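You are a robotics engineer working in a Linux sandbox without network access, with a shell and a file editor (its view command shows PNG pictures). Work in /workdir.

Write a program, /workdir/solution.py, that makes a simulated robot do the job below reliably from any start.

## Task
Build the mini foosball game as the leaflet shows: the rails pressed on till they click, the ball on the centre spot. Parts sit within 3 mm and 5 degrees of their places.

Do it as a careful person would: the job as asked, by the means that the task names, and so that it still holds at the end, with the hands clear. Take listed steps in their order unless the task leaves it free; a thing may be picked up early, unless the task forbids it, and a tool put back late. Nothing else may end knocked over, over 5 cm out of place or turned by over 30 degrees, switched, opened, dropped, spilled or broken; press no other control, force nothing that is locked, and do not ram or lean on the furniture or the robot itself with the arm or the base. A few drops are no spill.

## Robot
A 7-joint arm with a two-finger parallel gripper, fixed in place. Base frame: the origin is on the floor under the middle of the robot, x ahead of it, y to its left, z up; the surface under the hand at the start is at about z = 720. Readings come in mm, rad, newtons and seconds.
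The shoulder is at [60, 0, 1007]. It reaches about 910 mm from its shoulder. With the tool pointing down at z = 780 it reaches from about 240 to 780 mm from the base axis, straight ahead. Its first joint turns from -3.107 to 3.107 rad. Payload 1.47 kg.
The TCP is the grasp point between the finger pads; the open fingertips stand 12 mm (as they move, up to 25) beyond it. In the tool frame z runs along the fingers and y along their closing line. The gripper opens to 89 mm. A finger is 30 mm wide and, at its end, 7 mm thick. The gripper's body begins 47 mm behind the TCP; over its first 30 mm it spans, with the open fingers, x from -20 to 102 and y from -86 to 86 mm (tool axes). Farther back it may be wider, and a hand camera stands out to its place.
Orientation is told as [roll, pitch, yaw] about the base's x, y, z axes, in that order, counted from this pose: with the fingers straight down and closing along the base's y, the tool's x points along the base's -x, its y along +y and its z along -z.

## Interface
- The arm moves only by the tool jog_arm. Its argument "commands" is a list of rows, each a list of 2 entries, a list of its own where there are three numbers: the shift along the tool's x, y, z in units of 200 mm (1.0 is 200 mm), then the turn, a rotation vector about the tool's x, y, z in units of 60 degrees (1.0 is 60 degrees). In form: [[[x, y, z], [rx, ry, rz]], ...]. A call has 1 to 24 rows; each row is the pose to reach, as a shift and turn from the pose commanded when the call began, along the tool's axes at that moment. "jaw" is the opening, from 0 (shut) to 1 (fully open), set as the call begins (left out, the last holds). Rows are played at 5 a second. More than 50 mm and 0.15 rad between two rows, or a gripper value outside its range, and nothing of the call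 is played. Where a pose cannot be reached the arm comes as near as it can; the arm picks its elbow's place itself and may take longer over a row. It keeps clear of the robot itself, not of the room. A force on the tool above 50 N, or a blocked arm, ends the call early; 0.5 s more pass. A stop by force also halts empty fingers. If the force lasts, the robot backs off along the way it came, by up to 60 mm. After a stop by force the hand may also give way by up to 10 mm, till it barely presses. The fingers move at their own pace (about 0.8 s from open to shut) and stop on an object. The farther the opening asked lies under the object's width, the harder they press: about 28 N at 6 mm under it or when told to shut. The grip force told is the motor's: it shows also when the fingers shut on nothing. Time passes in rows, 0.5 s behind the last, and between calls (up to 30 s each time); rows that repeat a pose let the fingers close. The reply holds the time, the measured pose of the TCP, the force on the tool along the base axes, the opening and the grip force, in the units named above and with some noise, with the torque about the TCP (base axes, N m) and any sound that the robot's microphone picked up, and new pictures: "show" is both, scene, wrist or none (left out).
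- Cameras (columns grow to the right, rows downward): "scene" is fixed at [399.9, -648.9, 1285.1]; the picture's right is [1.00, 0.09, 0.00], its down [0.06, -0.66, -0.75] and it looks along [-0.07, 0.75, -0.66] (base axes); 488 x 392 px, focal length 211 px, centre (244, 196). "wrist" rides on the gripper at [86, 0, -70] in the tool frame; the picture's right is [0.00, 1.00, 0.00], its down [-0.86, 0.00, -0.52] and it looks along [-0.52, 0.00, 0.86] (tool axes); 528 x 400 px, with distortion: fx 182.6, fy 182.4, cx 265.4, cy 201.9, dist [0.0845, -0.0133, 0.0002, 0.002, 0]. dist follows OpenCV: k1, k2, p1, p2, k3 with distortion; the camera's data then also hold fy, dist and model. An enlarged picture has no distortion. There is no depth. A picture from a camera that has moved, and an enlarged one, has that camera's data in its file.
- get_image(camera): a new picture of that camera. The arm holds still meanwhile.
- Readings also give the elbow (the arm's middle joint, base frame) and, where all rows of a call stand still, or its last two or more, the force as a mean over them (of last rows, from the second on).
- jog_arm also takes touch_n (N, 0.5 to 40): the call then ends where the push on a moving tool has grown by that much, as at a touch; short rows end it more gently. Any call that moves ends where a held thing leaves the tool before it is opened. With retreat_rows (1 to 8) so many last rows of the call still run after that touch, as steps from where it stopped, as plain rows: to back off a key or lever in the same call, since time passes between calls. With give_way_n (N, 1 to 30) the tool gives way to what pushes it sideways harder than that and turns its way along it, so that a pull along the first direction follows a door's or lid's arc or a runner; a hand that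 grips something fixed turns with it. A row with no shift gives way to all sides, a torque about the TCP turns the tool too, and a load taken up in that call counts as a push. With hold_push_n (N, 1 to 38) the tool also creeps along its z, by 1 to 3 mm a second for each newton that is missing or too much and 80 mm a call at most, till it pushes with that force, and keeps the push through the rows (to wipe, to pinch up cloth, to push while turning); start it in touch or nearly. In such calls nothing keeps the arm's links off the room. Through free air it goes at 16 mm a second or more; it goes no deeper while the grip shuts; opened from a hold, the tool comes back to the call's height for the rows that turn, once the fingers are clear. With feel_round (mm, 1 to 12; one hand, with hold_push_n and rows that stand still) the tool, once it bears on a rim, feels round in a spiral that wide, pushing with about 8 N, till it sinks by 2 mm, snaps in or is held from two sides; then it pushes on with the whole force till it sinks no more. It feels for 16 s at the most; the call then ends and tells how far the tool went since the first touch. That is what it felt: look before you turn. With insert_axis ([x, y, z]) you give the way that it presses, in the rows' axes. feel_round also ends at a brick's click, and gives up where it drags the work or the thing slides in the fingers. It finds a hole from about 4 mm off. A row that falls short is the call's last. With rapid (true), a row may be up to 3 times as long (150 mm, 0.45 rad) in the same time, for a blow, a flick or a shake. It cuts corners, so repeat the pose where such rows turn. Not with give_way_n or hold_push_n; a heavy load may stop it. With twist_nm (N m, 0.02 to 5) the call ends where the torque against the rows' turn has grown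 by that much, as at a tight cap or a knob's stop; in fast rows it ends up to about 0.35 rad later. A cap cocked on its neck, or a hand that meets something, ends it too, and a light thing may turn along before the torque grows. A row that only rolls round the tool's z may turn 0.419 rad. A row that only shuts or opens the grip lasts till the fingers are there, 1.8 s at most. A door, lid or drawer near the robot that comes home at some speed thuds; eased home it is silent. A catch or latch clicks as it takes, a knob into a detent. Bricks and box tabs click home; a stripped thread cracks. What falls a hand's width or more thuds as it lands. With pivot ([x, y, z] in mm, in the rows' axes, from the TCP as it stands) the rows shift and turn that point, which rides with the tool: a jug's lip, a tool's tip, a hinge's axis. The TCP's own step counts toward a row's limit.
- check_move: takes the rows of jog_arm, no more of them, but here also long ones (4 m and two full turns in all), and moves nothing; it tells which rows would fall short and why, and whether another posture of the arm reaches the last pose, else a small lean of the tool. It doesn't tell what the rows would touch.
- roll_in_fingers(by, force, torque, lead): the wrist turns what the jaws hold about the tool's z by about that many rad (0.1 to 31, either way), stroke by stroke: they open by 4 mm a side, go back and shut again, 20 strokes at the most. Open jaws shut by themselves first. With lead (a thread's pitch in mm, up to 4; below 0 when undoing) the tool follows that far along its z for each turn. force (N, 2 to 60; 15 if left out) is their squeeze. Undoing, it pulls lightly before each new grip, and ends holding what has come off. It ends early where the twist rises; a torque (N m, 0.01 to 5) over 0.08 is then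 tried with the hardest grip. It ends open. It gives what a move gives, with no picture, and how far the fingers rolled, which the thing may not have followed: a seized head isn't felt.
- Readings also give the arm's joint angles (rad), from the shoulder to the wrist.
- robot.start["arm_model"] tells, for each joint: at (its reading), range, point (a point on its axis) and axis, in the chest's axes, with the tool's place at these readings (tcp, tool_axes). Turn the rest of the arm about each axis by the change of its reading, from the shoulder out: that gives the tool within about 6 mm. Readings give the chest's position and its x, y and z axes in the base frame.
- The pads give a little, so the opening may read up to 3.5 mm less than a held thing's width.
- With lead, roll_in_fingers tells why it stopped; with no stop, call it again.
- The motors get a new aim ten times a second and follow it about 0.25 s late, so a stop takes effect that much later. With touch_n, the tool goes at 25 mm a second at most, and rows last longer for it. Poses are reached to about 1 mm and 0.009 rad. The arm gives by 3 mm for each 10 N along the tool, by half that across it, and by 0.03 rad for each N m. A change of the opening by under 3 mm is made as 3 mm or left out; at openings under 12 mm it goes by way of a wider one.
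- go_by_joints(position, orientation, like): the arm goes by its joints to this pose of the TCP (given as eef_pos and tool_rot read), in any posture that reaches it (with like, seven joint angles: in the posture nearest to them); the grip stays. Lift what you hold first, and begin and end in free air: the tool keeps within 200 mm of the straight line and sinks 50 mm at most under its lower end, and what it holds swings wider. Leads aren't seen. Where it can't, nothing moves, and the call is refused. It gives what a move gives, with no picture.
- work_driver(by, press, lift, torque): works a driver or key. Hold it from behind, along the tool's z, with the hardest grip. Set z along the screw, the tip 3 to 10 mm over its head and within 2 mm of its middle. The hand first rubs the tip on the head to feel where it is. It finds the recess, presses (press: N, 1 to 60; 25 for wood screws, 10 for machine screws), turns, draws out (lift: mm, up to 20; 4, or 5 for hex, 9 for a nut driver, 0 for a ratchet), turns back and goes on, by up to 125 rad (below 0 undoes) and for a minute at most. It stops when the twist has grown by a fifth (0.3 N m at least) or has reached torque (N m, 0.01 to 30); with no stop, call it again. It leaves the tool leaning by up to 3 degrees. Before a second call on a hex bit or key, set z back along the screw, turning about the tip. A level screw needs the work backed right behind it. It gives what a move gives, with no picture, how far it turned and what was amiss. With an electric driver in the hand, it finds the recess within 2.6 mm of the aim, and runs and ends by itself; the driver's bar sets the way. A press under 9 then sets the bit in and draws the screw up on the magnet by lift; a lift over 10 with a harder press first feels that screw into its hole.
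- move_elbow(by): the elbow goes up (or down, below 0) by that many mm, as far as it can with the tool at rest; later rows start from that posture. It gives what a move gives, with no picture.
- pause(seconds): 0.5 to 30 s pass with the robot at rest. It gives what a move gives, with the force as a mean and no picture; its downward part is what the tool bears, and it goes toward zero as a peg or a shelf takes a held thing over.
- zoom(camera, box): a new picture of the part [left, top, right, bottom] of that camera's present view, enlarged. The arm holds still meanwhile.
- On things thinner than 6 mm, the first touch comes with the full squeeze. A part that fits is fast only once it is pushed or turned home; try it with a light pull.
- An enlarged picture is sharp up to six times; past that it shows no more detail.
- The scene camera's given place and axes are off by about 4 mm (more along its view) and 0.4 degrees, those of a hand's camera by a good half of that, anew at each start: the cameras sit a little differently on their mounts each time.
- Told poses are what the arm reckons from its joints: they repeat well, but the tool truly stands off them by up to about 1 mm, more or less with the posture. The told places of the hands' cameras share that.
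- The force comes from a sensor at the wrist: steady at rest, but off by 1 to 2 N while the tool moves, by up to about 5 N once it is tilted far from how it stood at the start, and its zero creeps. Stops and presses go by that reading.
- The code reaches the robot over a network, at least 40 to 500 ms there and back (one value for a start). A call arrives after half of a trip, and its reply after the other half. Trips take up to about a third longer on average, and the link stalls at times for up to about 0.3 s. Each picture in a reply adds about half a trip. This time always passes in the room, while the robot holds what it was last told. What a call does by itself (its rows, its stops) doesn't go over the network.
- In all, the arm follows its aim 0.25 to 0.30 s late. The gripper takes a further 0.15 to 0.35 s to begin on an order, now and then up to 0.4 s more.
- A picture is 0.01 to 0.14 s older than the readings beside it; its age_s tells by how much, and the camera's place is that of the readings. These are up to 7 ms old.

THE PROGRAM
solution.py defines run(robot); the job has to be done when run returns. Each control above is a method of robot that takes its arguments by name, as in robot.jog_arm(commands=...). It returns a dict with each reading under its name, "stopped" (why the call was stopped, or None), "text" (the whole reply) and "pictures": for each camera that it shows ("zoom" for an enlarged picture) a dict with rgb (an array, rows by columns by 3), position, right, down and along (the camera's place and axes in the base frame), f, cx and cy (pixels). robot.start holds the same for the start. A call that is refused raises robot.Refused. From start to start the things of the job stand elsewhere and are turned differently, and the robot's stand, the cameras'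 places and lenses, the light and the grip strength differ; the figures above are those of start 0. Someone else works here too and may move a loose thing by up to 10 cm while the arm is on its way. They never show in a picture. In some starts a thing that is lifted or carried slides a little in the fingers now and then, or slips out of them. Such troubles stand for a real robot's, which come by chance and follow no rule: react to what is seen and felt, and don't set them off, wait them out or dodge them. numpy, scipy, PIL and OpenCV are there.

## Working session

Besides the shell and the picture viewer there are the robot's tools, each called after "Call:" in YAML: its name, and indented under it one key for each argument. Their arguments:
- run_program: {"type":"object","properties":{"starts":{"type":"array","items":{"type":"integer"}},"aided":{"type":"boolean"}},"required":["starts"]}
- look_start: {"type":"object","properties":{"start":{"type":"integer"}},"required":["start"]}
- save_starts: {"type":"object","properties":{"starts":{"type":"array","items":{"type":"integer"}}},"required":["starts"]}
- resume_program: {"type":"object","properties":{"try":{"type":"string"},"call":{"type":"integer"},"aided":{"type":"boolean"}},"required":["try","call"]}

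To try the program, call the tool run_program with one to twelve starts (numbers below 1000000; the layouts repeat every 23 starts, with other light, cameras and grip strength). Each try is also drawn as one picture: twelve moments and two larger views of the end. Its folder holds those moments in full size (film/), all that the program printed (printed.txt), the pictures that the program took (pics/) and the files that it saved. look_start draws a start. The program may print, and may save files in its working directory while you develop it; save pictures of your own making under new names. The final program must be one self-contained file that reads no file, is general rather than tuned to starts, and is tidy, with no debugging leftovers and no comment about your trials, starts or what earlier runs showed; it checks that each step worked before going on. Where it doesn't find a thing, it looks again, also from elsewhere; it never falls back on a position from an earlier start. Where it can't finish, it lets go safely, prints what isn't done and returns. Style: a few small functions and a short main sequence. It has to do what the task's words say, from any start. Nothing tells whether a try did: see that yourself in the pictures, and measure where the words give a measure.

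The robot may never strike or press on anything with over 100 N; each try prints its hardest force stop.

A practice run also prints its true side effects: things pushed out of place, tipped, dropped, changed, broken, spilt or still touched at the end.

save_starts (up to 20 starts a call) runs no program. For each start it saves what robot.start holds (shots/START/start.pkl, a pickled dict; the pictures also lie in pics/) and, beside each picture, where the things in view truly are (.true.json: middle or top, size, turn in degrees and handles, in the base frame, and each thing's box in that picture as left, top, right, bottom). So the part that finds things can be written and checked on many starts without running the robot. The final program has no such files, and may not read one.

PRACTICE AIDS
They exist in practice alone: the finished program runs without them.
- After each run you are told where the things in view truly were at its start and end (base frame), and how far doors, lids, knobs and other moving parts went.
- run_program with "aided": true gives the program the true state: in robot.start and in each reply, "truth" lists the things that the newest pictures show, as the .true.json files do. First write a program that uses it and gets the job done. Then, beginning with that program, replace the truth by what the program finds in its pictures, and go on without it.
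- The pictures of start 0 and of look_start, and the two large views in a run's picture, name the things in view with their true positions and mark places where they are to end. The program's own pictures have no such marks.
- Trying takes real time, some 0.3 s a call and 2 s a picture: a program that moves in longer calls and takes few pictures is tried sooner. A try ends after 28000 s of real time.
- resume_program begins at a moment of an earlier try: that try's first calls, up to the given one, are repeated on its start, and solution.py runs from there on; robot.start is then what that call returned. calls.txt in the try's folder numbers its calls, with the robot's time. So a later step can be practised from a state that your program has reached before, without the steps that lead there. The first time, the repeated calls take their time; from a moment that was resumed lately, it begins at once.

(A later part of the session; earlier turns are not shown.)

```bash
cd /workdir && cat src/50_find.py src/60_world.py
```

```text
# ---------------------------------------------------------------- finding by colour

def filled(views, colour, points, others):
    """How well the views agree that the colour is at these points (an array of rows by columns)."""
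    shown, seen = np.moveaxis(sum(view.sample(view.colour(colour, others), points) for view in views), -1, 0)
    return (shown / (seen + 0.1)) ** 2


def contrast(shape, pose, views, others):
    """Near 1 where the part's colours fill its place and stop at its bounds."""
    return np.mean([filled(views, colour, put(pose, rows[None, :, :3]), others) @ rows[:, 3]
                    for colour, rows in shape.probes.items()])


def measure(shape, pose, views, shift, others=(), fallen=False):
    """Fits a part that may be off by the shift; returns how sure that is, and its pose.

    Unless it has fallen, it stays as upright as it is, and only a rod may rise, tilt or roll.
    """
    play = shape.play(shift) * (1 if fallen or shape in RODS else np.array([1, 1, 0, 0, 0, 1]))
    fits = [fit(shape, pose @ turn, views, play, pose @ shape.middle, others)
            for turn in shape.alike if fallen or turn[2, 2] > 0.99]
    pose, support = max(fits, key=lambda result: result[1])
    return support * contrast(shape, pose, views, others), pose


def apart(shape, one, other):
    """How far the part's corners lie from each other in two poses."""
    return min(norm(put(one @ twin, shape.corners) - put(other, shape.corners), axis=1).max()
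               for twin in shape.twins)


def overlaps(shape, pose, others):
    """How many of the others, given as (boxes, pose), take up the part's place."""
    points = put(pose, shape.filling)
    return sum(np.mean(distance(put(inv(place), points), boxes) < 2) > 0.15 for boxes, place in others)


class Search:
    """Looks for one kind of part in a space above the table, in which the views mark its colours."""

    def __init__(self, shape, views, middle, half, others=(), cell=3.0):
        self.shape, self.views, self.others, self.cell = shape, views, others, cell
        self.axes = turned(heading(middle[:3, 0]), (*middle[:2, 3], TABLE)) @ frame((-half[0], -half[1], 0))
        sides = [np.arange(0, side, cell) for side in (2 * half[0], 2 * half[1], 130)]
        cells = put(self.axes, lattice(*sides)).astype(np.float32).reshape(len(sides[0]), -1, 3)
        self.spaces = {colour: np.pad(filled(views, colour, cells, others).reshape(*map(len, sides)), 1)
                       for colour in shape.probes}
        self.random = np.random.default_rng(0)

    def scores(self, turns, places):
        total = 0
        for colour, rows in self.shape.probes.items():
            cells = np.rint((turns @ rows[:, :3].T + places[..., None]) / self.cell).astype(int) + 1
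            space = self.spaces[colour]
            total += space.ravel()[np.ravel_multi_index(cells.transpose(1, 0, 2), space.shape, "clip")] @ rows[:, 3]
        return total / len(self.spaces) + 0.03 * np.minimum(self.lowest(turns) + places[:, 2] + 6, 0)

    def lowest(self, turns):
        return (turns[:, 2] @ self.shape.corners.T).min(1)

    def rests(self, count, fallen):
        """Turns and heights: as such parts are laid out, or on any side, aslant and on top of other things."""
        random = self.random
        if not fallen:
            rests = np.array(self.shape.rests)[random.integers(len(self.shape.rests), size=count)]
            return rests[:, :3, :3], rests[:, 2, 3] - TABLE
        sides = Rotation.from_rotvec(random.choice([hold.turn for hold in (*self.shape.holds[:1], *self.shape.spares)],
                                                   count))
        tilts = Rotation.from_rotvec(random.normal(0, 0.6, (count, 3)) * random.random((count, 1)) ** 2)
        turns = (tilts * sides.inv()).as_matrix()
        return turns, 90 * random.random(count) ** 2 - self.lowest(turns)

    def seeds(self, count, fallen):
        """Poses in which some point of the part lies on a narrow patch of its colour."""
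        colour, random = min(self.spaces, key=lambda name: self.spaces[name].sum()), self.random
        space, inside = self.spaces[colour][1:, 1:, 1:], self.shape.probes[colour][::2, :3]
        side = int(self.shape.size / self.cell) | 1
        patches = np.maximum(space - cv2.blur(space, (side, side)), 0) ** 3 + 1e-9
        turns, heights = self.rests(count, fallen)
        turns = Rotation.from_rotvec(random.uniform(-PI, PI, (count, 1)) * UP).as_matrix() @ turns
        arms = (turns @ inside[random.integers(len(inside), size=count), :, None])[..., 0]
        layers = np.rint((heights + arms[:, 2]) / self.cell).clip(0, space.shape[2] - 1)
        cells = np.zeros((count, 2))
        for layer in np.unique(layers):
            shares, chosen = np.cumsum(patches[..., int(layer)], dtype=float), layers == layer
            drawn = np.searchsorted(shares, random.uniform(0, shares[-1], chosen.sum()))
            cells[chosen] = np.transpose(np.unravel_index(drawn, space.shape[:2]))
        return turns, np.c_[self.cell * cells - arms[:, :2], heights]

    def guesses(self, fallen=False):
        """Poses that suit the colours, the best first."""
        turns, places = self.seeds(60000 * (1 + 2 * fallen), fallen)
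        scores, free = self.scores(turns, places), np.array([1, 1, fallen, fallen, fallen, 1])
        for count, step in [(4000, 12)] * (8 + 16 * fallen) + [(1500, 6)] * (10 + 20 * fallen) + [(500, 2)] * 14:
            order = np.argsort(-scores)
            marks = np.c_[places, turns[:, :, 0] * self.shape.corners[-1, 0] / 3, 8 * turns[:, :, 2]]
            kinds = np.rint(marks[order] / 8) @ self.random.random(9)
            best = np.resize(order[np.sort(np.unique(kinds, return_index=True)[1])][:count], count)
            turns, places, scores = turns[best], places[best], scores[best]
            moves = self.random.normal(0, step, (count, 6)) * self.random.random((count, 6)) * free
            tried = Rotation.from_rotvec(moves[:, 3:] / self.shape.size).as_matrix() @ turns, places + moves[:, :3]
            better = self.scores(*tried) > scores
            turns[better], places[better] = tried[0][better], tried[1][better]
            scores[better] = self.scores(turns[better], places[better])
        return [self.axes @ frame(places[k], Rotation.from_matrix(turns[k]).as_rotvec()) for k in np.argsort(-scores)]

    def rated(self, count, fallen=False):
        """That many unlike guesses, fitted to the edges, as (rating, pose) with the best first."""
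        shape, tried = self.shape, []
        for pose in self.guesses(fallen):
            if len(tried) < count and all(apart(shape, pose, other) > 25 for _, other in tried) \
                    and overlaps(shape, pose, tried) < 2 + fallen and not overlaps(shape, pose, self.others):
                tried.append((shape.boxes, pose))
        rated = [measure(shape, pose, self.views, 2.5 * self.cell, self.others, fallen) for _, pose in tried]
        return sorted(rated, key=lambda entry: -entry[0])

    def candidates(self):
        """The few likeliest poses of a part that may lie in any way."""
        found = []
        for rating, pose in sorted(self.rated(3) + self.rated(6, fallen=True), key=lambda entry: -entry[0]):
            if rating > self.shape.least / 3 and all(apart(self.shape, pose, other) > 15 for other in found):
                found.append(pose)
        return found[:3]

    def find(self, count=1):
        """The poses of up to that many such parts that lie as they are laid out."""
        found = []
        for rating, pose in self.rated(2 + 2 * count):
            if rating > self.shape.least and not overlaps(self.shape, pose, found):
                found.append((self.shape.boxes, pose))
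        return [pose for _, pose in found[:count]]


# ---------------------------------------------------------------- where things are

SEARCH_ORDER = (*WALLS, *RODS, *RAILS, POST, BALL)


class World:
    """The board, the parts that are built in (placed on the board) and the loose ones (placed in the room)."""

    def __init__(self, robot):
        self.arm = Arm(robot)
        self.camera = Camera(self.arm)
        self.board, self.built, self.loose, self.surveys = None, [], [], 0

    def things(self, without=()):
        loose = [(shape, pose) for shape, pose in self.loose if not any(pose is other for other in without)]
        return [(BOARD, self.board), *((shape, self.board @ spot) for shape, spot in self.built), *loose]

    def solids(self):
        return [(shape.boxes, pose) for shape, pose in self.things()]

    def forget(self, shape, pose):
        self.loose = [(kind, other) for kind, other in self.loose if kind is not shape or apart(shape, pose, other) > 1]

    def bench(self):
        """Axes under the board's middle, with y away from the robot."""
        away = self.board[:3, 1] @ (self.board[:3, 3] - self.arm.shoulder)
        return self.board @ turned(PI * (away < 0), (0, 0, -24))

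    def steps(self):
        """The leaflet's steps; of two like parts, the one on the robot's side comes first."""
        facing = inv(self.board) @ raised(self.bench(), 24)
        return [(shape, facing @ spot if len(shape.twins) > 1 else spot) for shape, spot in STEPS]

    def view_of(self, target, spin, away, lean=0.0):
        with suppress(Trouble):
            self.arm.travel(self.camera.stance(np.array(target), spin, away, lean))
        return self.camera.look()

    def find_board(self):
        """Looks where the scene camera suggests, and then all along the robot's front."""
        hint = Search(BOARD, [self.camera.scene()], frame(self.arm.shoulder), (750, 750), cell=8.0).guesses()[0]
        bearing = self.arm.polar(self.arm.pose)[0]
        spots = [hint, *(turned(bearing + turn, self.arm.shoulder) @ frame((520, 0, 0)) for turn in (0, 0.7, -0.7))]
        for spot in spots:
            view = self.view_of((*spot[:2, 3], TABLE), 0, 380)
            for self.board in Search(BOARD, [view], spot, (350, 350), cell=5.0).find():
                self.arm.turning_radius = self.arm.polar(self.board)[1] - 70
                return
        raise Trouble("the board was not found")

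    def calibrate(self):
        """Finds how the camera truly sits on the hand, from the board seen in several directions."""
        marks, seen = BOARD.edges[::10, :3], []
        for spin, away, lean in ((0, 200, 0.3), (1.2, 230, 0), (2.5, 230, 0.15), (0, 260, -0.2), (-1.5, 230, 0)):
            view = self.view_of(self.board[:3, 3], spin, away, lean)
            pose = fit(BOARD, self.board, [view], (16, 16, 0, 0, 0, 0.05))[0]
            pose, support = fit(BOARD, pose, [view], (2, 2, 8, 0.015, 0.015, 0.01))
            if support > 0.45:
                shown = marks[view.sees(put(pose, marks))]
                seen.append((view, shown, view.pixels(put(pose, shown))))

        def misses(values):
            error, board = frame(values[:3], values[3:6]), self.board @ turned(values[9], values[6:9])
            pixels = [view.pixels(put(view.pose @ inv(view.pose @ error) @ board, shown)) - at
                      for view, shown, at in seen]
            return np.r_[0.3 * np.vstack(pixels).ravel(), values[:3] / 3, values[3:6] / 0.007, values[8] / 0.5]

        if len(seen) < 3:
            raise Trouble("the board was not seen well enough")
        values = least_squares(misses, np.zeros(10), x_scale="jac", loss="soft_l1").x
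        self.camera.mount = self.camera.mount @ frame(values[:3], values[3:6])
        self.board = self.board @ turned(values[9], values[6:9])
        self.camera.table = table_colour([view for view, _, _ in seen], self.bench())

    def track_board(self, view, held=(), shift=4):
        """Measures the board anew in a close view."""
        others = [*self.solids()[1:], *held]
        pose, support = fit(BOARD, self.board, [view], (shift, shift, 1.5, 0, 0, shift / 200), others=others)
        if support < 0.4:
            raise Trouble("the board is not where it was")
        self.board = pose

    def check_board(self):
        try:
            self.track_board(self.view_of(self.board[:3, 3], 0, 250), shift=16)
        except Trouble:
            self.find_board()

    def survey(self):
        """Looks over the whole bench from both sides, each time from other places, and lists the loose parts."""
        bench, views, side = self.bench(), [], (-1) ** self.surveys
        for spin, y, order in ((0, -50, 1), (2.6 * side, -130, -1)):
            views += [self.view_of(put(bench, (x - 40 * (side < 0), y, 0)), spin, 360)
                      for x in np.linspace(-500, 460, 7)[::order]]
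        self.loose, self.surveys = [], self.surveys + 1
        space = views, bench @ frame((0, -50, 0)), (760, 350)
        for shape in SEARCH_ORDER:
            missing = sum(kind is shape for kind, _ in STEPS) - sum(kind is shape for kind, _ in self.built)
            if missing:
                self.loose += [(shape, pose) for pose in Search(shape, *space, self.solids(), 4.0).find(missing)]
        return space

    def known(self, shape):
        return [pose for kind, pose in self.loose if kind is shape]

    def locate(self, shape):
        """Where such parts lie."""
        for _ in range(2):
            if not self.known(shape):
                space = self.survey()
                if not self.known(shape):
                    self.identify(shape, Search(shape, *space, self.solids(), 4.0).candidates())
        if not self.known(shape):
            raise Trouble("it was not found")
        return self.known(shape)

    def search_near(self, shape, spot):
        """Looks round about for a part that has been moved or has fallen; returns its pose in a list, if found."""
        along = self.bench()[:2, 0]
        views = [self.view_of((*(spot[:2] + shift * along), TABLE), spin, 320)
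                 for spin, shift in ((0, -120), (0, 120), (1.3, 0), (2.6, 120), (2.6, -120))]
        return self.identify(shape, Search(shape, views, frame(spot), (300, 300), self.solids()).candidates())

    def identify(self, shape, guesses):
        """Looks closely at each guess from three sides; the first that proves true is noted and returned in a list."""
        for pose in guesses:
            views = []
            for spin in (-2.1, 0, 2.1):
                with suppress(Trouble):
                    self.arm.travel(self.camera.stance(put(pose, shape.corners).mean(0), spin, 200, slope=0.6), jaw=1)
                views += self.camera.study(shape, pose, 400)
            for shift in (8, 2):
                rating, pose = measure(shape, pose, views, shift, self.solids(), fallen=True)
            if rating > shape.least:
                pose = frame(pose[:3, 3]) if shape is BALL else pose
                self.loose.append((shape, raised(pose, max(0, TABLE - put(pose, shape.points)[:, 2].min()))))
                return self.known(shape)[-1:]
        return []

    def inspect(self, shape, spot):
        """Measures a part against the board, from above and from beside; returns its pose, if it is about there."""
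        arm, views = self.arm, []
        for side in (0, 70):
            arm.line(max((arm.pose @ frame((0, way, 0)) for way in (-side, side)), key=arm.spare_reach))
            views.append(self.camera.look())
            self.track_board(views[-1], [(shape.boxes, self.board @ spot)])
            views[-1].pose, views[-1].hand = inv(self.board) @ views[-1].pose, inv(self.board) @ views[-1].hand
        others = [(kind.boxes, place) for kind, place in self.built]
        fits = [fit(shape, spot, views, (shift, shift, shift, 5 * turn, turn, turn), others=others)
                for shift, turn in ((2, 0.01), (8, 0.05))]
        pose, support = max(fits[0], (fits[1][0], fits[1][1] - 0.03), key=lambda result: result[1])
        if support < 0.3:
            raise Trouble("it is not seen in its place")
        return pose
```

```bash
cd /workdir && cat src/70_hand.py src/90_run.py; cat dbg/log.py dbg/drop.py dbg/odds.py
```

```text
# ---------------------------------------------------------------- choosing a grip

Grip = namedtuple("Grip", "tool width opening dislike")
Plan = namedtuple("Plan", "cost pose grip goal")
AWKWARD, IMPOSSIBLE = 150, 750


def grips(holds):
    """The ways to take a part by these holds, with the tool's pose in the part's axes."""
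    for (rank, hold), lean, slack in product(enumerate(holds), 0.18 * np.arange(-4, 5), (12, 6)):
        pad = frame(hold.tip, hold.turn) @ frame((10 * np.cos(lean) + 15.5 * abs(np.sin(lean))) * UP, (0, lean, 0))
        for flip in hold.flips:
            tool = pad @ turned(flip) @ DOWN @ frame((0, 0, 10 - fingertip(hold.width)))
            yield Grip(tool, hold.width, hold.width + slack, 0.7 * rank + 10 * lean ** 2 + 12 - slack)


def meeting(pose, grip):
    """The tool pose and opening for a grip. The faces of a wall that lies flat are met aslant, from a little above."""
    slant = -0.3 * pose[2, 1] * (grip.width == 6 and abs(pose[2, 1]) > 0.9)
    return pose @ frame(18 * UP, (slant, 0, 0)) @ frame(-18 * UP) @ grip.tool, grip.opening + 95 * abs(slant)


def obstacles(world, without=()):
    """Points on the known parts, and on the leaflet's stand behind the board."""
    behind = lattice(spaced(-330, 330, 12), [0], spaced(0, 270, 12))
    behind[:, 1] = 120 + 0.45 * behind[:, 2]
    parts = [put(pose, shape.points) for shape, pose in world.things(without)[1:]]
    return np.vstack([put(world.bench(), behind), *parts])


def strain(world, tool, opening, points):
    """How awkward a tool pose is: near the arm's limits, or with the hand near the table, the board or the points."""
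    arm, boxes, local = world.arm, hand_boxes(opening), put(inv(tool), points)
    corners = put(inv(world.board) @ tool, vertices(boxes)).reshape(-1, 3)
    above = np.minimum(corners[:, 2] + 24, distance(corners, BOARD.boxes))
    near = local[(local[:, 2] < 35) & (abs(local[:, :2]).max(1) < 115)]
    room = distance(near, boxes).min(initial=above[:24].min() - 10)
    spare = min(arm.spare_reach(tool), arm.spare_reach(raised(tool, 100)) + 10)
    spin, sideways = abs(arm.polar(tool)[3:5])
    spin, lean = spin + 0.3 * sideways, np.arccos(np.clip(-tool[2, 2], -1, 1))
    shortfalls = np.array([(35 - spare) / 12, -spare, 5 - room, -4 * room, -4 * above.min(), (spin - 2.4) * 5,
                           (spin - 2.85) * 60, (lean - 0.8) * 6, (lean - 1.35) * 200])
    return np.sum(np.maximum(shortfalls, 0) ** 2)


def plan(hand, shape, sources, goals, holds, extras=None):
    """Chooses a part, a grip and a goal, which may cost extra, so that the hand has room and reach at both ends."""
    world, best = hand.world, Plan(np.inf, None, None, None)
    before, after = obstacles(world), obstacles(world, sources)
    ends = [(goal @ twin, extra) for goal, extra in zip(goals, extras or [0] * len(goals)) for twin in shape.twins]
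    for grip in sorted(grips(holds), key=lambda grip: grip.dislike):
        placings = []
        for pose in (source @ twin for source in sources for twin in shape.twins if grip.dislike < best.cost):
            tool, opening = meeting(pose, grip)
            cost = grip.dislike + strain(world, tool, opening, before) + 20 * hand.misses(tool, opening)
            if cost < min(best.cost, IMPOSSIBLE):
                placings = placings or [(extra + strain(world, goal @ grip.tool, grip.width + 12, after), goal)
                                        for goal, extra in ends]
                for more, goal in placings:
                    turn = abs(world.arm.polar(tool)[3] - world.arm.polar(goal @ grip.tool)[3])
                    best = min(best, Plan(cost + more + 0.3 * turn, pose, grip, goal), key=lambda entry: entry.cost)
    return best


def detour(hand, shape, sources, goal):
    """A plan that takes a part to a free place, if possible one from which it can be built in at once."""
    world = hand.world
    stages = [stage for stage in (world.bench() @ stage for stage in shape.stages)
              if all(distance(put(inv(pose) @ stage, shape.points), kind.boxes).min() > -0.5
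                     for kind, pose in world.things(sources)[1:])]
    onward = [min(plan(hand, shape, [stage], [goal], shape.holds).cost, 100) for stage in stages]
    return plan(hand, shape, sources, stages, [*shape.holds, *shape.spares], onward)


# ---------------------------------------------------------------- taking and placing

class Hand:
    """Handles one part at a time. self.held is its pose in the tool frame, self.home where it was taken."""

    def __init__(self, world):
        self.world, self.arm, self.camera = world, world.arm, world.camera
        self.shape, self.held, self.home, self.width, self.missed = None, None, None, 0, []

    def misses(self, tool, opening):
        """How often such a grip has failed."""
        return sum(norm(twist(tool, other) / (15, 15, 15, 0.3, 0.3, 0.3)) < 1 and opening > tried - 1
                   for other, tried in self.missed)

    def holding(self):
        return self.held is not None and -4.5 < self.arm.opening - self.width < 1.5

    def check(self):
        if not self.holding():
            raise Trouble("it is not in the fingers")

    def approach(self, shape, pose, grip):
        """Brings the open fingers before a part; an upright one is measured twice on the way. Returns its pose."""
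        tool, opening = meeting(pose, grip)
        if pose[2, 2] < 0.8 or tool[2, 2] > -0.7:
            self.arm.travel(tool @ frame(-45 * UP), jaw=opening / FULL_OPENING)
            return pose
        for height, shift in ((CLEAR + 50, 7), (put(pose, shape.corners)[:, 2].max() + 45, 3)):
            tool = pose @ grip.tool
            hover = tool @ frame((height - tool[2, 3]) / tool[2, 2] * UP)
            if shift > 3:
                self.arm.travel(self.arm.aloft(hover), jaw=opening / FULL_OPENING)
            else:
                self.arm.reach(self.arm.path(hover, 25))
            rating, seen = measure(shape, pose, self.camera.study(shape, pose, 400), shift, self.world.solids())
            if rating < 0.06:
                raise Trouble("it is not where it was")
            pose = min((seen @ twin for twin in shape.twins), key=lambda other: norm(twist(pose, other)[3:]))
        return pose

    def grasp(self, shape, pose, grip):
        self.world.forget(shape, pose)
        self.shape, self.width = shape, grip.width
        self.home = self.approach(shape, pose, grip)
        tool, opening = meeting(self.home, grip)
        self.missed.append((tool, opening))
        self.arm.reach([tool @ frame(back * UP) for back in np.linspace(twist(tool, self.arm.pose)[2], 0, 14)])
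        self.arm.jaws(max(0, grip.width - 9))
        self.held = inv(grip.tool)
        self.check()
        self.missed.pop()

    def carry(self, pose):
        """Lifts the part gently and takes it to above the pose."""
        self.arm.line(raised(self.arm.pose, 25), 5)
        self.check()
        self.arm.swing(pose @ inv(self.held), put(self.held, self.shape.corners))

    def measure(self, turn=0.005):
        """Finds the part's pose in the fingers from close views; it may have slid down, or turned that much."""
        for _ in range(3):
            self.check()
            tool, before = self.arm.pose, self.held
            views = self.camera.study(self.shape, tool @ before)
            fits = [fit(self.shape, raised(tool @ before, -sunk), views, (slide, 0.5, slide, 0.001, turn, 0.001),
                        tool @ frame((0, 0, 15))) for sunk, slide in ((0, 2), (4, 5), (11, 5), (18, 5))]
            pose, support = max((fits[0][0], fits[0][1] + 0.02), *fits, key=lambda result: result[1])
            self.held = inv(tool) @ pose
            if support > 0.3 and apart(self.shape, before, self.held) < 5:
                return
            turn = turn if support > 0.3 else 0.1
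        raise Trouble("it is not seen in the fingers")

    def over(self, pose, above, along=0, dip=0):
        """The tool pose that has the part above the pose, shifted along itself and with one end dipped."""
        return pose @ frame((along, 0, above), (0, dip / self.shape.corners[-1, 0], 0)) @ inv(self.held)

    def enter(self, seat):
        """Leads the part into its guides; between two posts one end goes first. Tells whether it went freely."""
        stops = [(7, -1.3, 4.5), (-0.5, -1.3, 4.5), (-0.5, 1.3, 4.5), (-5, 1.3, 0), (-7, 0, 0)]
        stops = np.array(stops if self.shape.tight else [(2.5, 0, 0), (-8, 0, 0)]) + (self.shape.entry, 0, 0)
        path = [row for one, other in zip(stops, stops[1:]) for row in np.linspace(one, other, 6)[1:]]
        self.arm.settle(self.over(seat, *stops[0]), self.held)
        torque = np.array(self.arm.reply["wrist_torque"])
        touched = self.arm.follow([self.over(seat, *row) for row in path], touch_n=4)
        return not touched and abs((self.arm.reply["wrist_torque"] - torque) @ self.arm.pose[:3, 1]) < 0.2

    def insert(self, spot, turn):
        """Carries the part to its spot on the board, lowers it until it is borne, and lets go."""
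        arm, world, entry = self.arm, self.world, self.shape.entry
        self.carry(world.board @ spot)
        for attempt in range(5):
            self.measure(0.1 if attempt else turn)
            arm.line(self.over(world.board @ spot, entry + 8), 8, touch_n=5)
            world.track_board(self.camera.look(), [(self.shape.boxes, arm.pose @ self.held)])
            self.measure()
            seat = world.board @ spot
            if self.enter(seat):
                arm.line(self.over(seat, -0.5), 4, touch_n=6)
            elif self.shape is POST and arm.pose[2, 3] < self.over(seat, entry + 1.5)[2, 3]:
                arm.follow([arm.pose] * 2, hold_push_n=8, feel_round=2, insert_axis=list(-arm.pose[2, :3]))
            self.check()
            if arm.pose[2, 3] - self.over(seat, 0)[2, 3] < 4:
                return self.let_go()
            arm.line(self.over(seat, entry + 20), 10)
        raise Trouble("it does not go in")

    def set_down(self, pose):
        """Carries the part to the pose, lowers it until it is borne, and lets go."""
        self.carry(pose)
        if not self.arm.line(raised(pose, 20) @ inv(self.held), 10, touch_n=5):
            self.arm.line(raised(pose, -8) @ inv(self.held), 2, touch_n=3)
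        self.check()
        self.let_go()

    def let_go(self):
        self.held = None
        self.arm.jaws(max(self.width + 10, self.arm.opening))
        self.arm.line(self.arm.pose @ frame(-35 * UP), 6)
        self.arm.line(self.arm.aloft(self.arm.pose))

    def give_up(self):
        """Frees the hand; a part that is still in it goes back to where it was taken. Tells where to look for it."""
        with suppress(Trouble):
            if self.holding():
                self.set_down(self.home)
                return self.home[:3, 3]
        spot = self.arm.pose[:3, 3]
        with suppress(Trouble):
            self.let_go()
        return spot

    def touch(self, place):
        """Sets the shut fingertips down on the place; returns the tool pose that belongs to it."""
        arm, points = self.arm, obstacles(self.world)
        tool = min((raised(place, fingertip(0)) @ turned(flip) @ DOWN for flip in (0, PI)),
                   key=lambda pose: strain(self.world, pose, 0, points) + norm(twist(arm.pose, pose)[3:]))
        arm.travel(raised(tool, 25), jaw=0)
        arm.line(raised(tool, -5), 3, touch_n=4)
        return tool

    def tip_over(self, pose):
        """Tips a rail on the bench over by its far edge, away from the robot; returns where it should then be."""
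        axes = turned(heading(self.world.bench()[:3, 0]), (pose @ self.shape.middle)[:3, 3])
        self.touch(axes @ frame((0, 9, 7)))
        self.arm.line(frame(22 * axes[:3, 1]) @ self.arm.pose, 2)
        self.arm.line(raised(self.arm.pose, 30), 10)
        return axes @ frame((0, 15, 0), (-PI / 2, 0, 0)) @ inv(axes) @ pose

    def press(self, spot, clicks):
        """Presses a rail down with shut fingers, harder and harder, until there is one more click."""
        arm = self.arm
        for along in (0, 50, -50):
            if arm.clicks > clicks:
                return
            tool = self.touch(self.world.board @ spot @ frame((along, 0, 16)))
            with suppress(Trouble):
                while arm.clicks == clicks and arm.reply["force"][2] < 44 and abs(arm.pose[2, 3] - tool[2, 3]) < 5:
                    arm.follow([frame(np.multiply(arm.reply["force"], (0.15, 0.15, 0)) - 2.5 * UP) @ arm.pose])
            arm.line(raised(tool, 60), 10)
        if arm.clicks == clicks:
            raise Trouble("it does not click")


# ---------------------------------------------------------------- the job

REACH = 695.0


def draw_board(world, hand):
    """Draws the board nearer by its first side wall, if the place of the other is out of reach."""
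    arm, out = world.arm, put(world.bench(), (0, 87, 0))[:2] - world.arm.shoulder[:2]
    if norm(out) < REACH + 10:
        return
    shift = frame((*(out * (REACH / norm(out) - 1)), 0))
    for shape, pose in world.loose:
        if distance(put(inv(shift @ world.board) @ pose, shape.filling), BOARD.boxes).min() < 12:
            _, pose, grip, goal = plan(hand, shape, [pose], [shift @ pose], [*shape.holds, *shape.spares])
            hand.grasp(shape, pose, grip)
            hand.set_down(goal)
            world.loose.append((shape, goal))
    wall = world.board @ world.built[-1][1]
    _, pose, grip, _ = plan(hand, SIDE_WALL, [wall], [shift @ wall], SIDE_WALL.holds[:1])
    hand.shape, hand.width = SIDE_WALL, grip.width
    arm.travel(pose @ grip.tool @ frame(-60 * UP), jaw=grip.opening / FULL_OPENING)
    arm.reach(arm.path(pose @ grip.tool, 5))
    arm.jaws(0)
    before = arm.pose
    arm.line(shift @ before, 4, touch_n=30)
    world.board = frame((*(arm.pose - before)[:2, 3], 0)) @ world.board
    hand.let_go()
    world.check_board()


def restage(world, hand, shape, way):
    """Sets a part down so that it can be taken the right way, and finds it there; a rod swings upright by itself."""
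    hand.grasp(shape, way.pose, way.grip)
    hand.set_down(way.goal)
    pose = level(way.goal) if shape in RODS else way.goal
    if shape in RAILS and pose[2, 2] < 0.5:
        pose = hand.tip_over(pose)
    return world.identify(shape, [pose]) or world.search_near(shape, pose[:3, 3])


def seated(shape, pose, spot):
    miss = twist(spot, pose)
    return norm(miss[:2]) < 2.2 and abs(miss[2]) < 3.5 and (shape is BALL or norm(miss[3:]) < 0.08)


def build(world, hand, shape, spot):
    """Brings one part to its spot. Whenever a check fails, the part is found anew and taken again."""
    found, reason = [], "it does not sit right"
    for attempt in range(12):
        sources, hand.shape = found or world.locate(shape), shape
        try:
            if shape is SIDE_WALL and world.built[-1][0] is SIDE_WALL:
                draw_board(world, hand)
            way = plan(hand, shape, sources, [world.board @ spot], shape.holds)
            other = detour(hand, shape, sources, world.board @ spot) if way.cost > AWKWARD else way
            if min(way.cost, other.cost) > IMPOSSIBLE:
                raise Trouble("the hand cannot get at it")
            if other.cost < way.cost:
                found = restage(world, hand, shape, other)
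                continue
            hand.grasp(shape, way.pose, way.grip)
            hand.insert(inv(world.board) @ way.goal, 0.03 if attempt else 0.005)
            pose = world.inspect(shape, spot)
            if seated(shape, pose, spot):
                return world.built.append((shape, spot))
            found = world.identify(shape, [world.board @ pose]) or [world.board @ pose]
        except Trouble as trouble:
            reason, last_seen = trouble, hand.give_up()
            world.check_board()
            found = world.search_near(hand.shape, last_seen)
            found = found if hand.shape is shape else []
    raise Trouble(reason)


def run(robot):
    world = World(robot)
    hand, done = Hand(world), 0
    try:
        world.arm.straighten()
        world.find_board()
        world.calibrate()
        for shape, spot in world.steps():
            clicks = world.arm.clicks
            build(world, hand, shape, spot)
            if shape in RAILS:
                hand.press(spot, clicks)
            done += 1
    except Trouble as trouble:
        print(f"Stopped: {trouble}. Not done: {', '.join(shape.name for shape, _ in STEPS[done:])}.")
        hand.give_up()
    with suppress(Trouble):
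        world.arm.line(world.arm.aloft(raised(world.arm.pose, 70)))


# ======== debugging hooks
import time as _time, pickle as _pickle, traceback as _tb, re as _re
_L=open('log.txt','w'); _F=open('fits.pkl','wb'); _S=dict(t=0,n=0,truth=[],views=0)
def LOG(*a): print(f"[{_S['n']} {_S['t']:.0f}]",*a,file=_L,flush=True)
def _f(v,n=1): return '('+' '.join(f'{x:.{n}f}' for x in np.ravel(v))+')'
def _tw(a,b): t=twist(a,b); return _f(t[:3],2)+_f(np.degrees(t[3:]),2)
class _Robot:
    def __init__(s,r):
        s.r=r; s.start=r.start; s.Refused=r.Refused
    def __getattr__(s,k):
        def call(**kw):
            r=getattr(s.r,k)(**kw); _S['n']+=1; _S['t']=r.get('t',_S['t'])
            if r.get('truth'): _S['truth']=r['truth']
            if r.get('pictures'): _S['views']+=1
            if k not in('zoom','get_image','check_move'):
                o={a:(round(b,2) if isinstance(b,float) else b) for a,b in kw.items() if a not in('commands','insert_axis','position','orientation','like')}
                extra=[l for l in r['text'].split('\n') if not _re.match(r'(t|eef_pos|tool_rot|force|wrist_torque|gripper_width|finger_force|joint angles|elbow|chest position|chest axes|joints allow[^:]*|mean force):',l) and l.strip()]
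                LOG('  .',k,len(kw.get('commands',())),o or '',_f(r['eef_pos']),_f(np.degrees(r['tool_rot'])),'F',_f(r['force']),'T',_f(r['wrist_torque'],2),'w',r['gripper_width'],'J3/7',_f(np.array(r['joint angles'])[[2,6]],2),' | '.join(extra).replace('the force on the tool changed by as much as was asked; the commanded pose now lies on the row\'s line, as far along as the tool got','TOUCH')[:400])
            return r
        return call
def _wrap(name,after,owner=None):
    g=globals(); f=getattr(owner,name) if owner else g[name]
    def w(*a,**k):
        try: r=f(*a,**k)
        except Trouble as e: LOG('TROUBLE in',name,e); raise
        after(r,*a,**k); return r
    if owner: setattr(owner,name,w)
    else: g[name]=w
_depth=[0]
def _draw(view,shape,pose):
    im=view.rgb.clip(0,255).astype('u1')
    P=put(pose,shape.outline(put(inv(pose),view.pose[:3,3]))[:,:3]); P=P[view.sees(P)]
    for u,v in view.pixels(P): im[int(round(v)):,int(round(u)):][:2,:2]=(255,0,255)
    return im
def _fit_after(r,shape,pose,views,spread,axes=None,others=()):
    if len(views)<=4:
        _pickle.dump(dict(n=_S['n'],k=[v.k for v in views],shape=shape.name,pose=pose,got=r,spread=spread,axes=axes,others=others,views=[(v.focal,v.centre,v.pose,v.hand,v.opening) for v in views]),_F); _F.flush()
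        if r[1]>=_S.get(('best',_S['n']),0):
            A=pose if axes is None else axes
            LOG('  fit',shape.name,len(views),_tw(A,r[0]@inv(pose)@A),round(r[1],2))
            _S[('best',_S['n'])]=r[1]; cv2.imwrite(f"v{_S['n']:04d}.jpg",np.hstack([_draw(v,shape,r[0]) for v in views])[...,::-1],[1,92])
_V=[]
_wrap('__init__',lambda r,v,*a: (setattr(v,'k',_S['views']),_V.append(v),_V.__setitem__(slice(0,max(0,len(_V)-20)),[None]*max(0,len(_V)-20))),View)
_wrap('fit',_fit_after)
_wrap('measure',lambda r,shape,pose,views,*a,**k: len(views)<=4 and LOG(' measure',shape.name,round(r[0],2),_f(r[1][:3,3]),_f(r[1][2,:3],2)))
def _lean(p): return round(float(np.degrees(np.arccos(np.clip(-p[2,2],-1,1)))))
def _ptxt(r,h): return 'none' if r.pose is None else ' '.join(map(str,(round(r.cost),_f(r.pose[:3,3]),'up',_f(r.pose[2,:3],2),'grip',_f(r.grip.tool[:3,3]),r.grip.opening,'lean',_lean(r.pose@r.grip.tool),_lean(r.goal@r.grip.tool),'spin',round(h.arm.polar(r.pose@r.grip.tool)[3],2),round(h.arm.polar(r.goal@r.grip.tool)[3],2),'to',_f((inv(h.world.bench())@r.goal)[:3,3],0),_f(r.goal[2,:3],0))))
_wrap('plan',lambda r,h,shape,*a,**k: LOG('PLAN',shape.name,_ptxt(r,h)))
_wrap('survey',lambda r,w: LOG('SURVEY missing',[s.name for s in SEARCH_ORDER if sum(k is s for k,_ in STEPS)>sum(k is s for k,_ in w.things())]),World)
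_wrap('rated',lambda r,s,n,fallen=False: LOG('FALLEN' if fallen else 'FIND',s.shape.name,*[f'{a:.2f}{_f(p[:3,3],0)}{_f(p[2,:3],1)}' for a,p in r[:n//2+1]]),Search)
_wrap('identify',lambda r,w,shape,g: LOG('IDENTIFY',shape.name,len(g),*[_f(p[:3,3])+_f(p[2,:3],2) for p in r]),World)
_wrap('calibrate',lambda r,w: LOG('CAL',_f(w.camera.mount[:3,3],2),_f(Rotation.from_matrix(w.camera.mount[:3,:3]).as_rotvec(),5),_f(w.board[:3,3])),World)
_wrap('inspect',lambda r,w,shape,spot: LOG('INSPECT',shape.name,_tw(spot,r),round(_S.get(('best',_S['n']),0),2),'' if seated(shape,r,spot) else 'NOT SEATED'),World)
for _n in ('grasp','insert','set_down','press','tip_over'): _wrap(_n,lambda r,h,*a,_n=_n,**k: LOG(_n.upper(),h.shape.name,'done'),Hand)
_near=World.search_near
def _search_near(w,shape,spot):
    i=len(_V); r=_near(w,shape,spot)
    _pickle.dump(dict(shape=shape.name,spot=spot,table=w.camera.table,things=[(s.name,p) for s,p in w.things()[:len(w.things())-len(r)]],found=r,truth=_S['truth'],views=[(v.rgb.astype('u1'),v.focal,v.centre,v.pose,v.hand,v.opening,v.k) for v in _V[i:] if v]),open(f"near{_S['n']:04d}.pkl",'wb')); return r
World.search_near=_search_near
_run=run
def run(robot):
    t0=_time.process_time()
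    try: _run(_Robot(robot))
    except Exception: LOG(_tb.format_exc()); print(_tb.format_exc().strip().split('\n')[-1])
    LOG('END cpu',round(_time.process_time()-t0),'views',_S['views'])


# ======== practice only: let parts fall in mid-carry
_D=dict(rows=None,todo=None)
_KINDS=[range(0,4),range(4,6),range(6,8),range(8,12),range(12,16),range(16,17)]
_follow=Arm.follow
def _dropping(s,poses):
    _D['rows']=None
    _follow(s,(poses+poses[-1:]*5)[:5],jaw=min(1,(s.opening+22)/89)); LOG('DROPPED')
    raise Trouble('dropped by the harness')
def _follow2(s,poses,**o):
    if _D['rows'] is not None:
        n=_D['rows']
        if n<len(poses):
            if n: _follow(s,poses[:n])
            _dropping(s,poses[n:])
        _D['rows']-=len(poses)
    return _follow(s,poses,**o)
Arm.follow=_follow2
_carry=Hand.carry
def _carry2(h,pose):
    if _D['todo'] is None:
        _D['rng']=r=np.random.default_rng(int(h.arm.robot.start['pictures']['wrist']['rgb'].astype(int).sum())+SALT)
        _D['todo']={int(r.choice(k)) for k,p in zip(_KINDS,ODDS) if r.random()<p}; LOG('WILL DROP',sorted(_D['todo']))
    k=len(h.world.built)
    if k in _D['todo'] and h.shape is STEPS[k][0]:
        _D['todo'].remove(k); _D['rows']=int(_D['rng'].integers(7,36))
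    try: _carry(h,pose)
    except Trouble: _D['rows']=None; raise
    if _D['rows'] is not None: _dropping(h.arm,[h.arm.pose])
Hand.carry=_carry2
def _true(r,w,shape,g):
    key=shape.name.replace('2-','two-').replace('3-','three-')
    LOG('  TRUE',*[f"{_f(t['centre'],0)}y{t['yaw']:.0f}t{t['tilt']}" for t in _S['truth'] if key in t['name']])
_wrap('identify',_true,World)
SALT,ODDS=0,(.6,.6,.6,.7,.8,.5)
```

```bash
cd /workdir/tmp && cat t31.py; echo ------; cat t27.py; echo -----; cat t29.py; echo -----; cat near.py; echo -----; cat rv.py; echo ----; cat ds.py; echo ----; cat t3.py; ls sv | head -50; ls ../runs | tail -30
```

```text
from near import *
B=pickle.load(open('black.pkl','rb'))
for f in sorted(glob.glob('sv/*.pkl'))[int(sys.argv[1])::2]:
    run=f[3:-4]; d,_,vs,oth=loadnear(f); true=[(SH[n],p) for n,p in B[run]]; out=[]
    for sh,n in (((SIDE_WALL,2),) if len(sys.argv)>2 else ((LONG_RAIL,2),(SHORT_RAIL,2),(POST,4))):
        if sh is SIDE_WALL: oth=oth[:1]
        A=Search(sh,vs,d['spot']@frame((0,-50,0)),(760,350),list(oth),4.0); R=A.rated(2+2*n); got=[]; other=0
        for r,p in R:
            if overlaps(sh,p,[(sh.boxes,q) for _,q in got]): continue
            if len(got)<n: got.append((r,p))
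            else: other=max(other,r)
        oth+=[(sh.boxes,p) for r,p in got]
        out.append(' '.join(f"{r:.2f}{'' if sh is SIDE_WALL or any(k is sh and apart(sh,p,q)<8 for k,q in true) else '?'}" for r,p in got)+f' /{other:.2f}')
    print(run,' | '.join(out),flush=True)
------
from near import *
ims=[]
for run,k in (('024_start103',10),('024_start102',9),('024_start108',3),('023_start24',10)):
    d,sh,vs,oth=loadnear(f'sv/{run}.pkl'); v=vs[k]
    c=v.colour('black',[])
    ims+=[v.rgb.astype('u1'),np.dstack([c[...,0]*255,c[...,0]*255,c[...,0]*255+(1-c[...,1])*160]).clip(0,255).astype('u1')]
sheet([cv2.resize(i,None,fx=.75,fy=.75,interpolation=cv2.INTER_AREA) for i in ims],'o',4)
-----
from near import *
B=pickle.load(open('black.pkl','rb')); ims=[]
for run in ['024_start103','023_start24','024_start106','023_start27','024_start108','023_start35']:
    d,_,vs,oth=loadnear(f'sv/{run}.pkl'); items=[(SH[n],p) for n,p in B[run]]
    ax=Ax((-2.6,.6),(-.7,.7),.4,.2,520,340); rng=np.random.default_rng(0); lv=[]
    for v in vs:
        m=np.zeros(v.rgb.shape[:2],'u1')
        for k,p in items:
            if v.local(p[:3,3])[2]>100: cv2.fillConvexPoly(m,cv2.convexHull(v.pixels(put(p,k.corners)).astype(np.int32)),1)
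        free=v.colour('black',oth[1:])[...,1]>0
        ins=(cv2.erode(m,np.ones((5,5)))>0)&free; ring=(cv2.dilate(m,np.ones((19,19)))>0)&(cv2.dilate(m,np.ones((7,7)))==0)&free
        rgb=v.rgb; logs=np.log(rgb+8); most=rgb.max(2)
        table=(most>=np.median(most))&(rgb.min(2)>.55*most); ref=np.median(logs[table],0); lv.append(np.exp(ref[1])-8)
        r,g,b=np.moveaxis(logs-ref,2,0); L=np.maximum(np.maximum(r,g),b); C=b-(r+g)/2
        for sel,c in ((ring,'orange'),(ins,'b')):
            idx=np.argwhere(sel)
            for y,x in idx[rng.integers(0,max(1,len(idx)),min(len(idx),500) if len(idx) else 0)][:len(idx)//8]:
                if -2.6<L[y,x]<.6 and abs(C[y,x])<.7: ax.plot(L[y,x],C[y,x],c=c,ms=1)
    cv2.putText(ax.im,run,(30,15),0,.45,(0,0,0)); ims.append(ax.im); print(run,np.round(lv).astype(int))
sheet(ims,'o',3)
-----
from ds import *
import time
SH={s.name:s for s in (BOARD,*SEARCH_ORDER)}
def loadnear(f):
    d=pickle.load(open(f,'rb')); vs=[]
    for rgb,focal,centre,pose,hand,opening,k in d['views']:
        v=View.__new__(View); v.rgb=rgb.astype(np.float32); v.focal,v.centre,v.pose,v.hand,v.opening=focal,centre,pose,hand,opening; vs.append(v)
    B=d['things'][0][1]; bench=B@turned(PI*(B[:3,1]@(B[:3,3]-(60,0,1007))<0),(0,0,-24))
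    key=re.search(r'\d+_start\d+',f)[0]; TC=json.load(open('/workdir/tmp/tc.json'))
    for v in vs: v.table=np.float32(d.get('table',TC.get(key)))
    return d,SH[d['shape']],vs,[(SH[n].boxes,p) for n,p in d['things']]
def txt(R): return ' '.join(f'{r:.2f}{p[:3,3].round().astype(int).tolist()}{p[2,:3].round(1).tolist()}' for r,p in R)
def crop(v,items,at,half=110,scale=2):
    im=draw(v,items,scale); u,w=(v.pixels(at)*scale).astype(int); h=half*scale
    return np.pad(im,((h,h),(h,h),(0,0)))[np.clip(w,0,im.shape[0]):,np.clip(u,0,im.shape[1]):][:2*h,:2*h]
if __name__=='__main__':
    ims=[]
    for f in sys.argv[1:]:
        d,sh,vs,oth=loadnear(f); t0=time.time()
        A=Search(sh,vs[:5],frame(d['spot']),(300,300),oth)
        R0,R1=A.rated(3),A.rated(6,True)
        print(f[-30:],sh.name,round(time.time()-t0),'\n  N',txt(R0[:2]),'\n  F',txt(R1[:3]))
        p=max(R0+R1,key=lambda e:e[0])[1]; c=put(p,sh.corners).mean(0)
        ims+=[crop(v,[(sh,p)],c,100,2) for v in sorted(vs[:5],key=lambda v:norm(v.pixels(c)-np.array(v.rgb.shape[1::-1])/2))[:3]]
    sheet(ims,'o',3)
-----
from near import *
import os
def nums(s): return np.array(re.findall(r'-?\d+\.?\d*',s),float)
def run_views(run,want):
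    """views of a run by call number"""
    R='/workdir/runs/'+run; log=open(R+'/log.txt').read().split('\n'); poses={}
    for l in log:
        m=re.match(r'\[(\d+) \d+\]   \. \w+ \d+ (?:\{.*?\})? (\(.*?\)) (\(.*?\)) F .*? w ([\d.]+)',l)
        if m: poses[int(m[1])]=(frame(nums(m[2]),Rotation.from_euler('xyz',nums(m[3]),degrees=True).as_rotvec())@DOWN,float(m[4]))
        m=re.match(r'\[\d+ \d+\] CAL (\(.*?\)) (\(.*?\))',l)
        if m: mount=frame(nums(m[1]),nums(m[2]))
    zooms=[int(l.split()[0]) for l in open(R+'/calls.txt') if l.split()[-1:]==['zoom']]
    files=sorted(glob.glob(R+'/pics/*_zoom.png')); assert len(files)==len(zooms),(len(files),len(zooms))
    out=[]
    for n in want(zooms,log):
        f=files[zooms.index(n)]; p=json.load(open(f[:-3]+'json')); p['rgb']=cv2.imread(f)[...,::-1].copy()
        hand,o=poses[max(k for k in poses if k<n)]
        out.append(View(p,hand@mount,hand,o,np.float32(json.load(open('/workdir/tmp/tc.json')).get(run,[170]*3)))); out[-1].n=n
    return out
def first_survey(run):
    def want(z,log):
        n=int(re.match(r'\[(\d+)',[l for l in log if 'SURVEY' in l][0])[1]); return [k for k in z if k<=n][-19:]
    return run_views(run,want)
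if __name__=='__main__':
    for run in sorted(os.listdir('/workdir/runs')):
        if run[:3]<'022' or os.path.exists(f'/workdir/tmp/sv/{run}.pkl'): continue
        vs=first_survey(run); log=open(f'/workdir/runs/{run}/log.txt').read()
        at=nums(re.search(r'CAL \(.*?\) \(.*?\) (\(.*?\))',log)[1])
        B=Search(BOARD,vs[3:4],frame(at),(250,250),cell=5.0).find()[0]; B=fit(BOARD,B,vs[:5],(3,3,1,0,0,.02))[0]
        bench=B@turned(PI*(B[:3,1]@(B[:3,3]-(60,0,1007))<0),(0,0,-24)); vs=vs[5:]; things=[(BOARD,B)]
        for sh in (*WALLS,*RODS):
            things+=[(sh,p) for p in Search(sh,vs,bench@frame((0,-50,0)),(760,350),[(k.boxes,p) for k,p in things],4.0).find(2 if sh is SIDE_WALL else 1)]
        os.makedirs('/workdir/tmp/sv',exist_ok=True)
        pickle.dump(dict(shape='board',spot=bench,things=[(k.name,p) for k,p in things],views=[(v.rgb.astype('u1'),v.focal,v.centre,v.pose,v.hand,v.opening,v.n) for v in vs]),open(f'/workdir/tmp/sv/{run}.pkl','wb'))
        print(run,len(things),end='; ',flush=True)
----
import sys,pickle,glob,json,re
sys.path.insert(0,'/workdir/tmp')
import numpy as np
src=''.join(open(f).read() for f in sorted(glob.glob('/workdir/src/[0-9]*.py')))
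exec(compile(src,'solution','exec'))
STARTS=[1,2,4,6,7,10,12,17,20,21]
NAMES={'game board':BOARD,'corner post':POST,'side wall':SIDE_WALL,'red goal wall':RED_WALL,'blue goal wall':BLUE_WALL,'red two-player rod':RED_TWO,'red three-player rod':RED_THREE,'blue two-player rod':BLUE_TWO,'blue three-player rod':BLUE_THREE,'small ball':BALL,'long rail':LONG_RAIL,'short rail':SHORT_RAIL}
def tpose(t):
    s=NAMES[t['name']]; T=turned(np.radians(t['yaw']),t['centre'])
    if 'rod' in t['name']: return T@turned(PI/2)@frame((-22,0,12))@turned(0) if False else T@turned(-PI/2)@frame((-22,0,12))
    off={BOARD:(0,0,12),POST:(0,0,-42),SIDE_WALL:(0,0,-30),RED_WALL:(0,-10.5,-30),BLUE_WALL:(0,-10.5,-30),BALL:(0,0,0)}.get(s,(0,0,-8))
    return T@frame(off)
class Fake:
    def __init__(s,start): s.start=start
def load(s):
    d=pickle.load(open(f'/workdir/runs/007_start{s}/data.pkl','rb'))
    cam=Camera(Arm(Fake(d['start'])))
    T={}
    for _,_,tr in d['log']:
        for t in tr: T[(t['name'],tuple(t['centre']))]=t
    views=[View(p,camera_pose(p),camera_pose(p)@inv(cam.mount),o,cam.table) for p,o,_ in d['log']]
    return d,cam,views,list(T.values())
def draw(view,items,scale=1):
    im=cv2.resize(view.rgb,None,fx=scale,fy=scale,interpolation=cv2.INTER_CUBIC).clip(0,255).astype('u1')
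    for shape,pose,*col in items:
        rows=shape.outline(put(inv(pose),view.pose[:3,3])); P=put(pose,rows[:,:3]); P=P[view.sees(P)]
        for u,v in (view.pixels(P)+.5)*scale-.5: im[int(round(v)),int(round(u))]=col[0] if col else (255,0,255)
    return im
def sheet(ims,name,cols):
    h=max(i.shape[0] for i in ims); w=max(i.shape[1] for i in ims)
    ims=[np.pad(i,((0,h-i.shape[0]),(0,w-i.shape[1]),(0,0))) for i in ims]
    ims+= [ims[0]*0]*(-len(ims)%cols)
    cv2.imwrite(f'/workdir/tmp/{name}.png',np.vstack([np.hstack(ims[i:i+cols]) for i in range(0,len(ims),cols)])[...,::-1])
class Ax:
    C=dict(k=(0,0,0),r=(255,0,0),b=(0,0,255),orange=(255,140,0),g=(0,160,0),y=(200,200,0),c=(0,200,200),m=(255,0,255))
    def __init__(s,xr,yr,xt,yt,w=500,h=340):
        s.im=np.full((h,w,3),255,'u1'); s.xr,s.yr,s.w,s.h=xr,yr,w,h
        for x in np.arange(xr[0],xr[1],xt): u=s.at(x,yr[0])[0]; s.im[:,u]=220; cv2.putText(s.im,f'{x:.3g}',(u,h-3),0,.35,(0,0,0))
        for y in np.arange(yr[0]+yt,yr[1],yt): v=s.at(xr[0],y)[1]; s.im[v]=220; cv2.putText(s.im,f'{y:.3g}',(2,v),0,.35,(0,0,0))
    def at(s,x,y): return int((x-s.xr[0])/(s.xr[1]-s.xr[0])*(s.w-1)),int((s.yr[1]-y)/(s.yr[1]-s.yr[0])*(s.h-1))
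    def plot(s,x,y,m='.',c='k',ms=3): cv2.circle(s.im,s.at(x,y),1 if ms>2 else 0,s.C[c],-1)
----
import os,sys,time; sys.path.insert(0,'/workdir/tmp')
from ds import *
cal=pickle.load(open('/workdir/tmp/cal.pkl','rb'))
ims=[]
for s in [int(a) for a in sys.argv[1:]] or STARTS:
    d,cam,views,T=load(s); X,B=cal[s]
    for v in views: v.pose=v.pose@X
    t0=time.time(); tc=table_colour(views[:5],B@turned(PI*(B[:3,1]@(B[:3,3]-(60,0,1007))<0),(0,0,-24)))
    for v in views: v.table=tc
    near=-np.sign(B[:3,1]@(B[:3,3]-cam.arm.shoulder))
    taken=[(BOARD.boxes,B)]; items=[]
    print('==',s,end=' ')
    L=[(sh,sum(k is sh for k,_ in STEPS)) for sh in SEARCH_ORDER[:int(os.environ.get("N",99))]]
    for sh,n in L:
        A=Search(sh,views[5:15],B@frame((0,near*70,0)),(720,330),list(taken),4.0)
        R=A.rated(2+2*n); A.rated=lambda c: R; A.debug=R; F=A.find(n); taken+=[(sh.boxes,p) for p in F]; items+=[(sh,p) for p in F]
        ok=[r for r,p,*_ in A.debug if any(p is f for f in F)]
        other=[r for r,p,*_ in A.debug if not overlaps(sh,p,[(sh.boxes,f) for f in F])]
        print(f"{sh.name[:5]} {min(ok+[9]):.2f}/{max(other+[0]):.2f}",end='; ')
    for sh,n in L:
        F=[p for a,p in items if a is sh]
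        tr=[t for t in T if t['name'] in NAMES and NAMES[t['name']] is sh]
        miss=[t for t in tr if not any(apart(sh,p,tpose(t))<8 or (sh is BALL and norm(p[:3,3]-t['centre'])<5) for p in F)]
        if miss or len(F)<n: print('MISS',sh.name,len(F),[t['tilt'] for t in miss],np.degrees(np.arcsin([p[2,0] for p in F])).round(),end='; ')
    print('t',round(time.time()-t0),flush=True)
    ims+=[draw(views[i],items) for i in (6,8,12)]
sheet(ims,'o',3)
022_start26.pkl
023_start24.pkl
023_start25.pkl
023_start27.pkl
023_start29.pkl
023_start31.pkl
023_start32.pkl
023_start35.pkl
023_start43.pkl
023_start44.pkl
024_start100.pkl
024_start101.pkl
024_start102.pkl
024_start103.pkl
024_start105.pkl
024_start106.pkl
024_start107.pkl
024_start108.pkl
015_start30
016_start30
017_start30
018_start26
018_start28
018_start30
019_start26
019_start28
019_start30
019_start32
020_start8
021_start8
022_start26
023_start24
023_start25
023_start27
023_start29
023_start31
023_start32
023_start35
023_start43
023_start44
024_start100
024_start101
024_start102
024_start103
024_start105
024_start106
024_start107
024_start108
```

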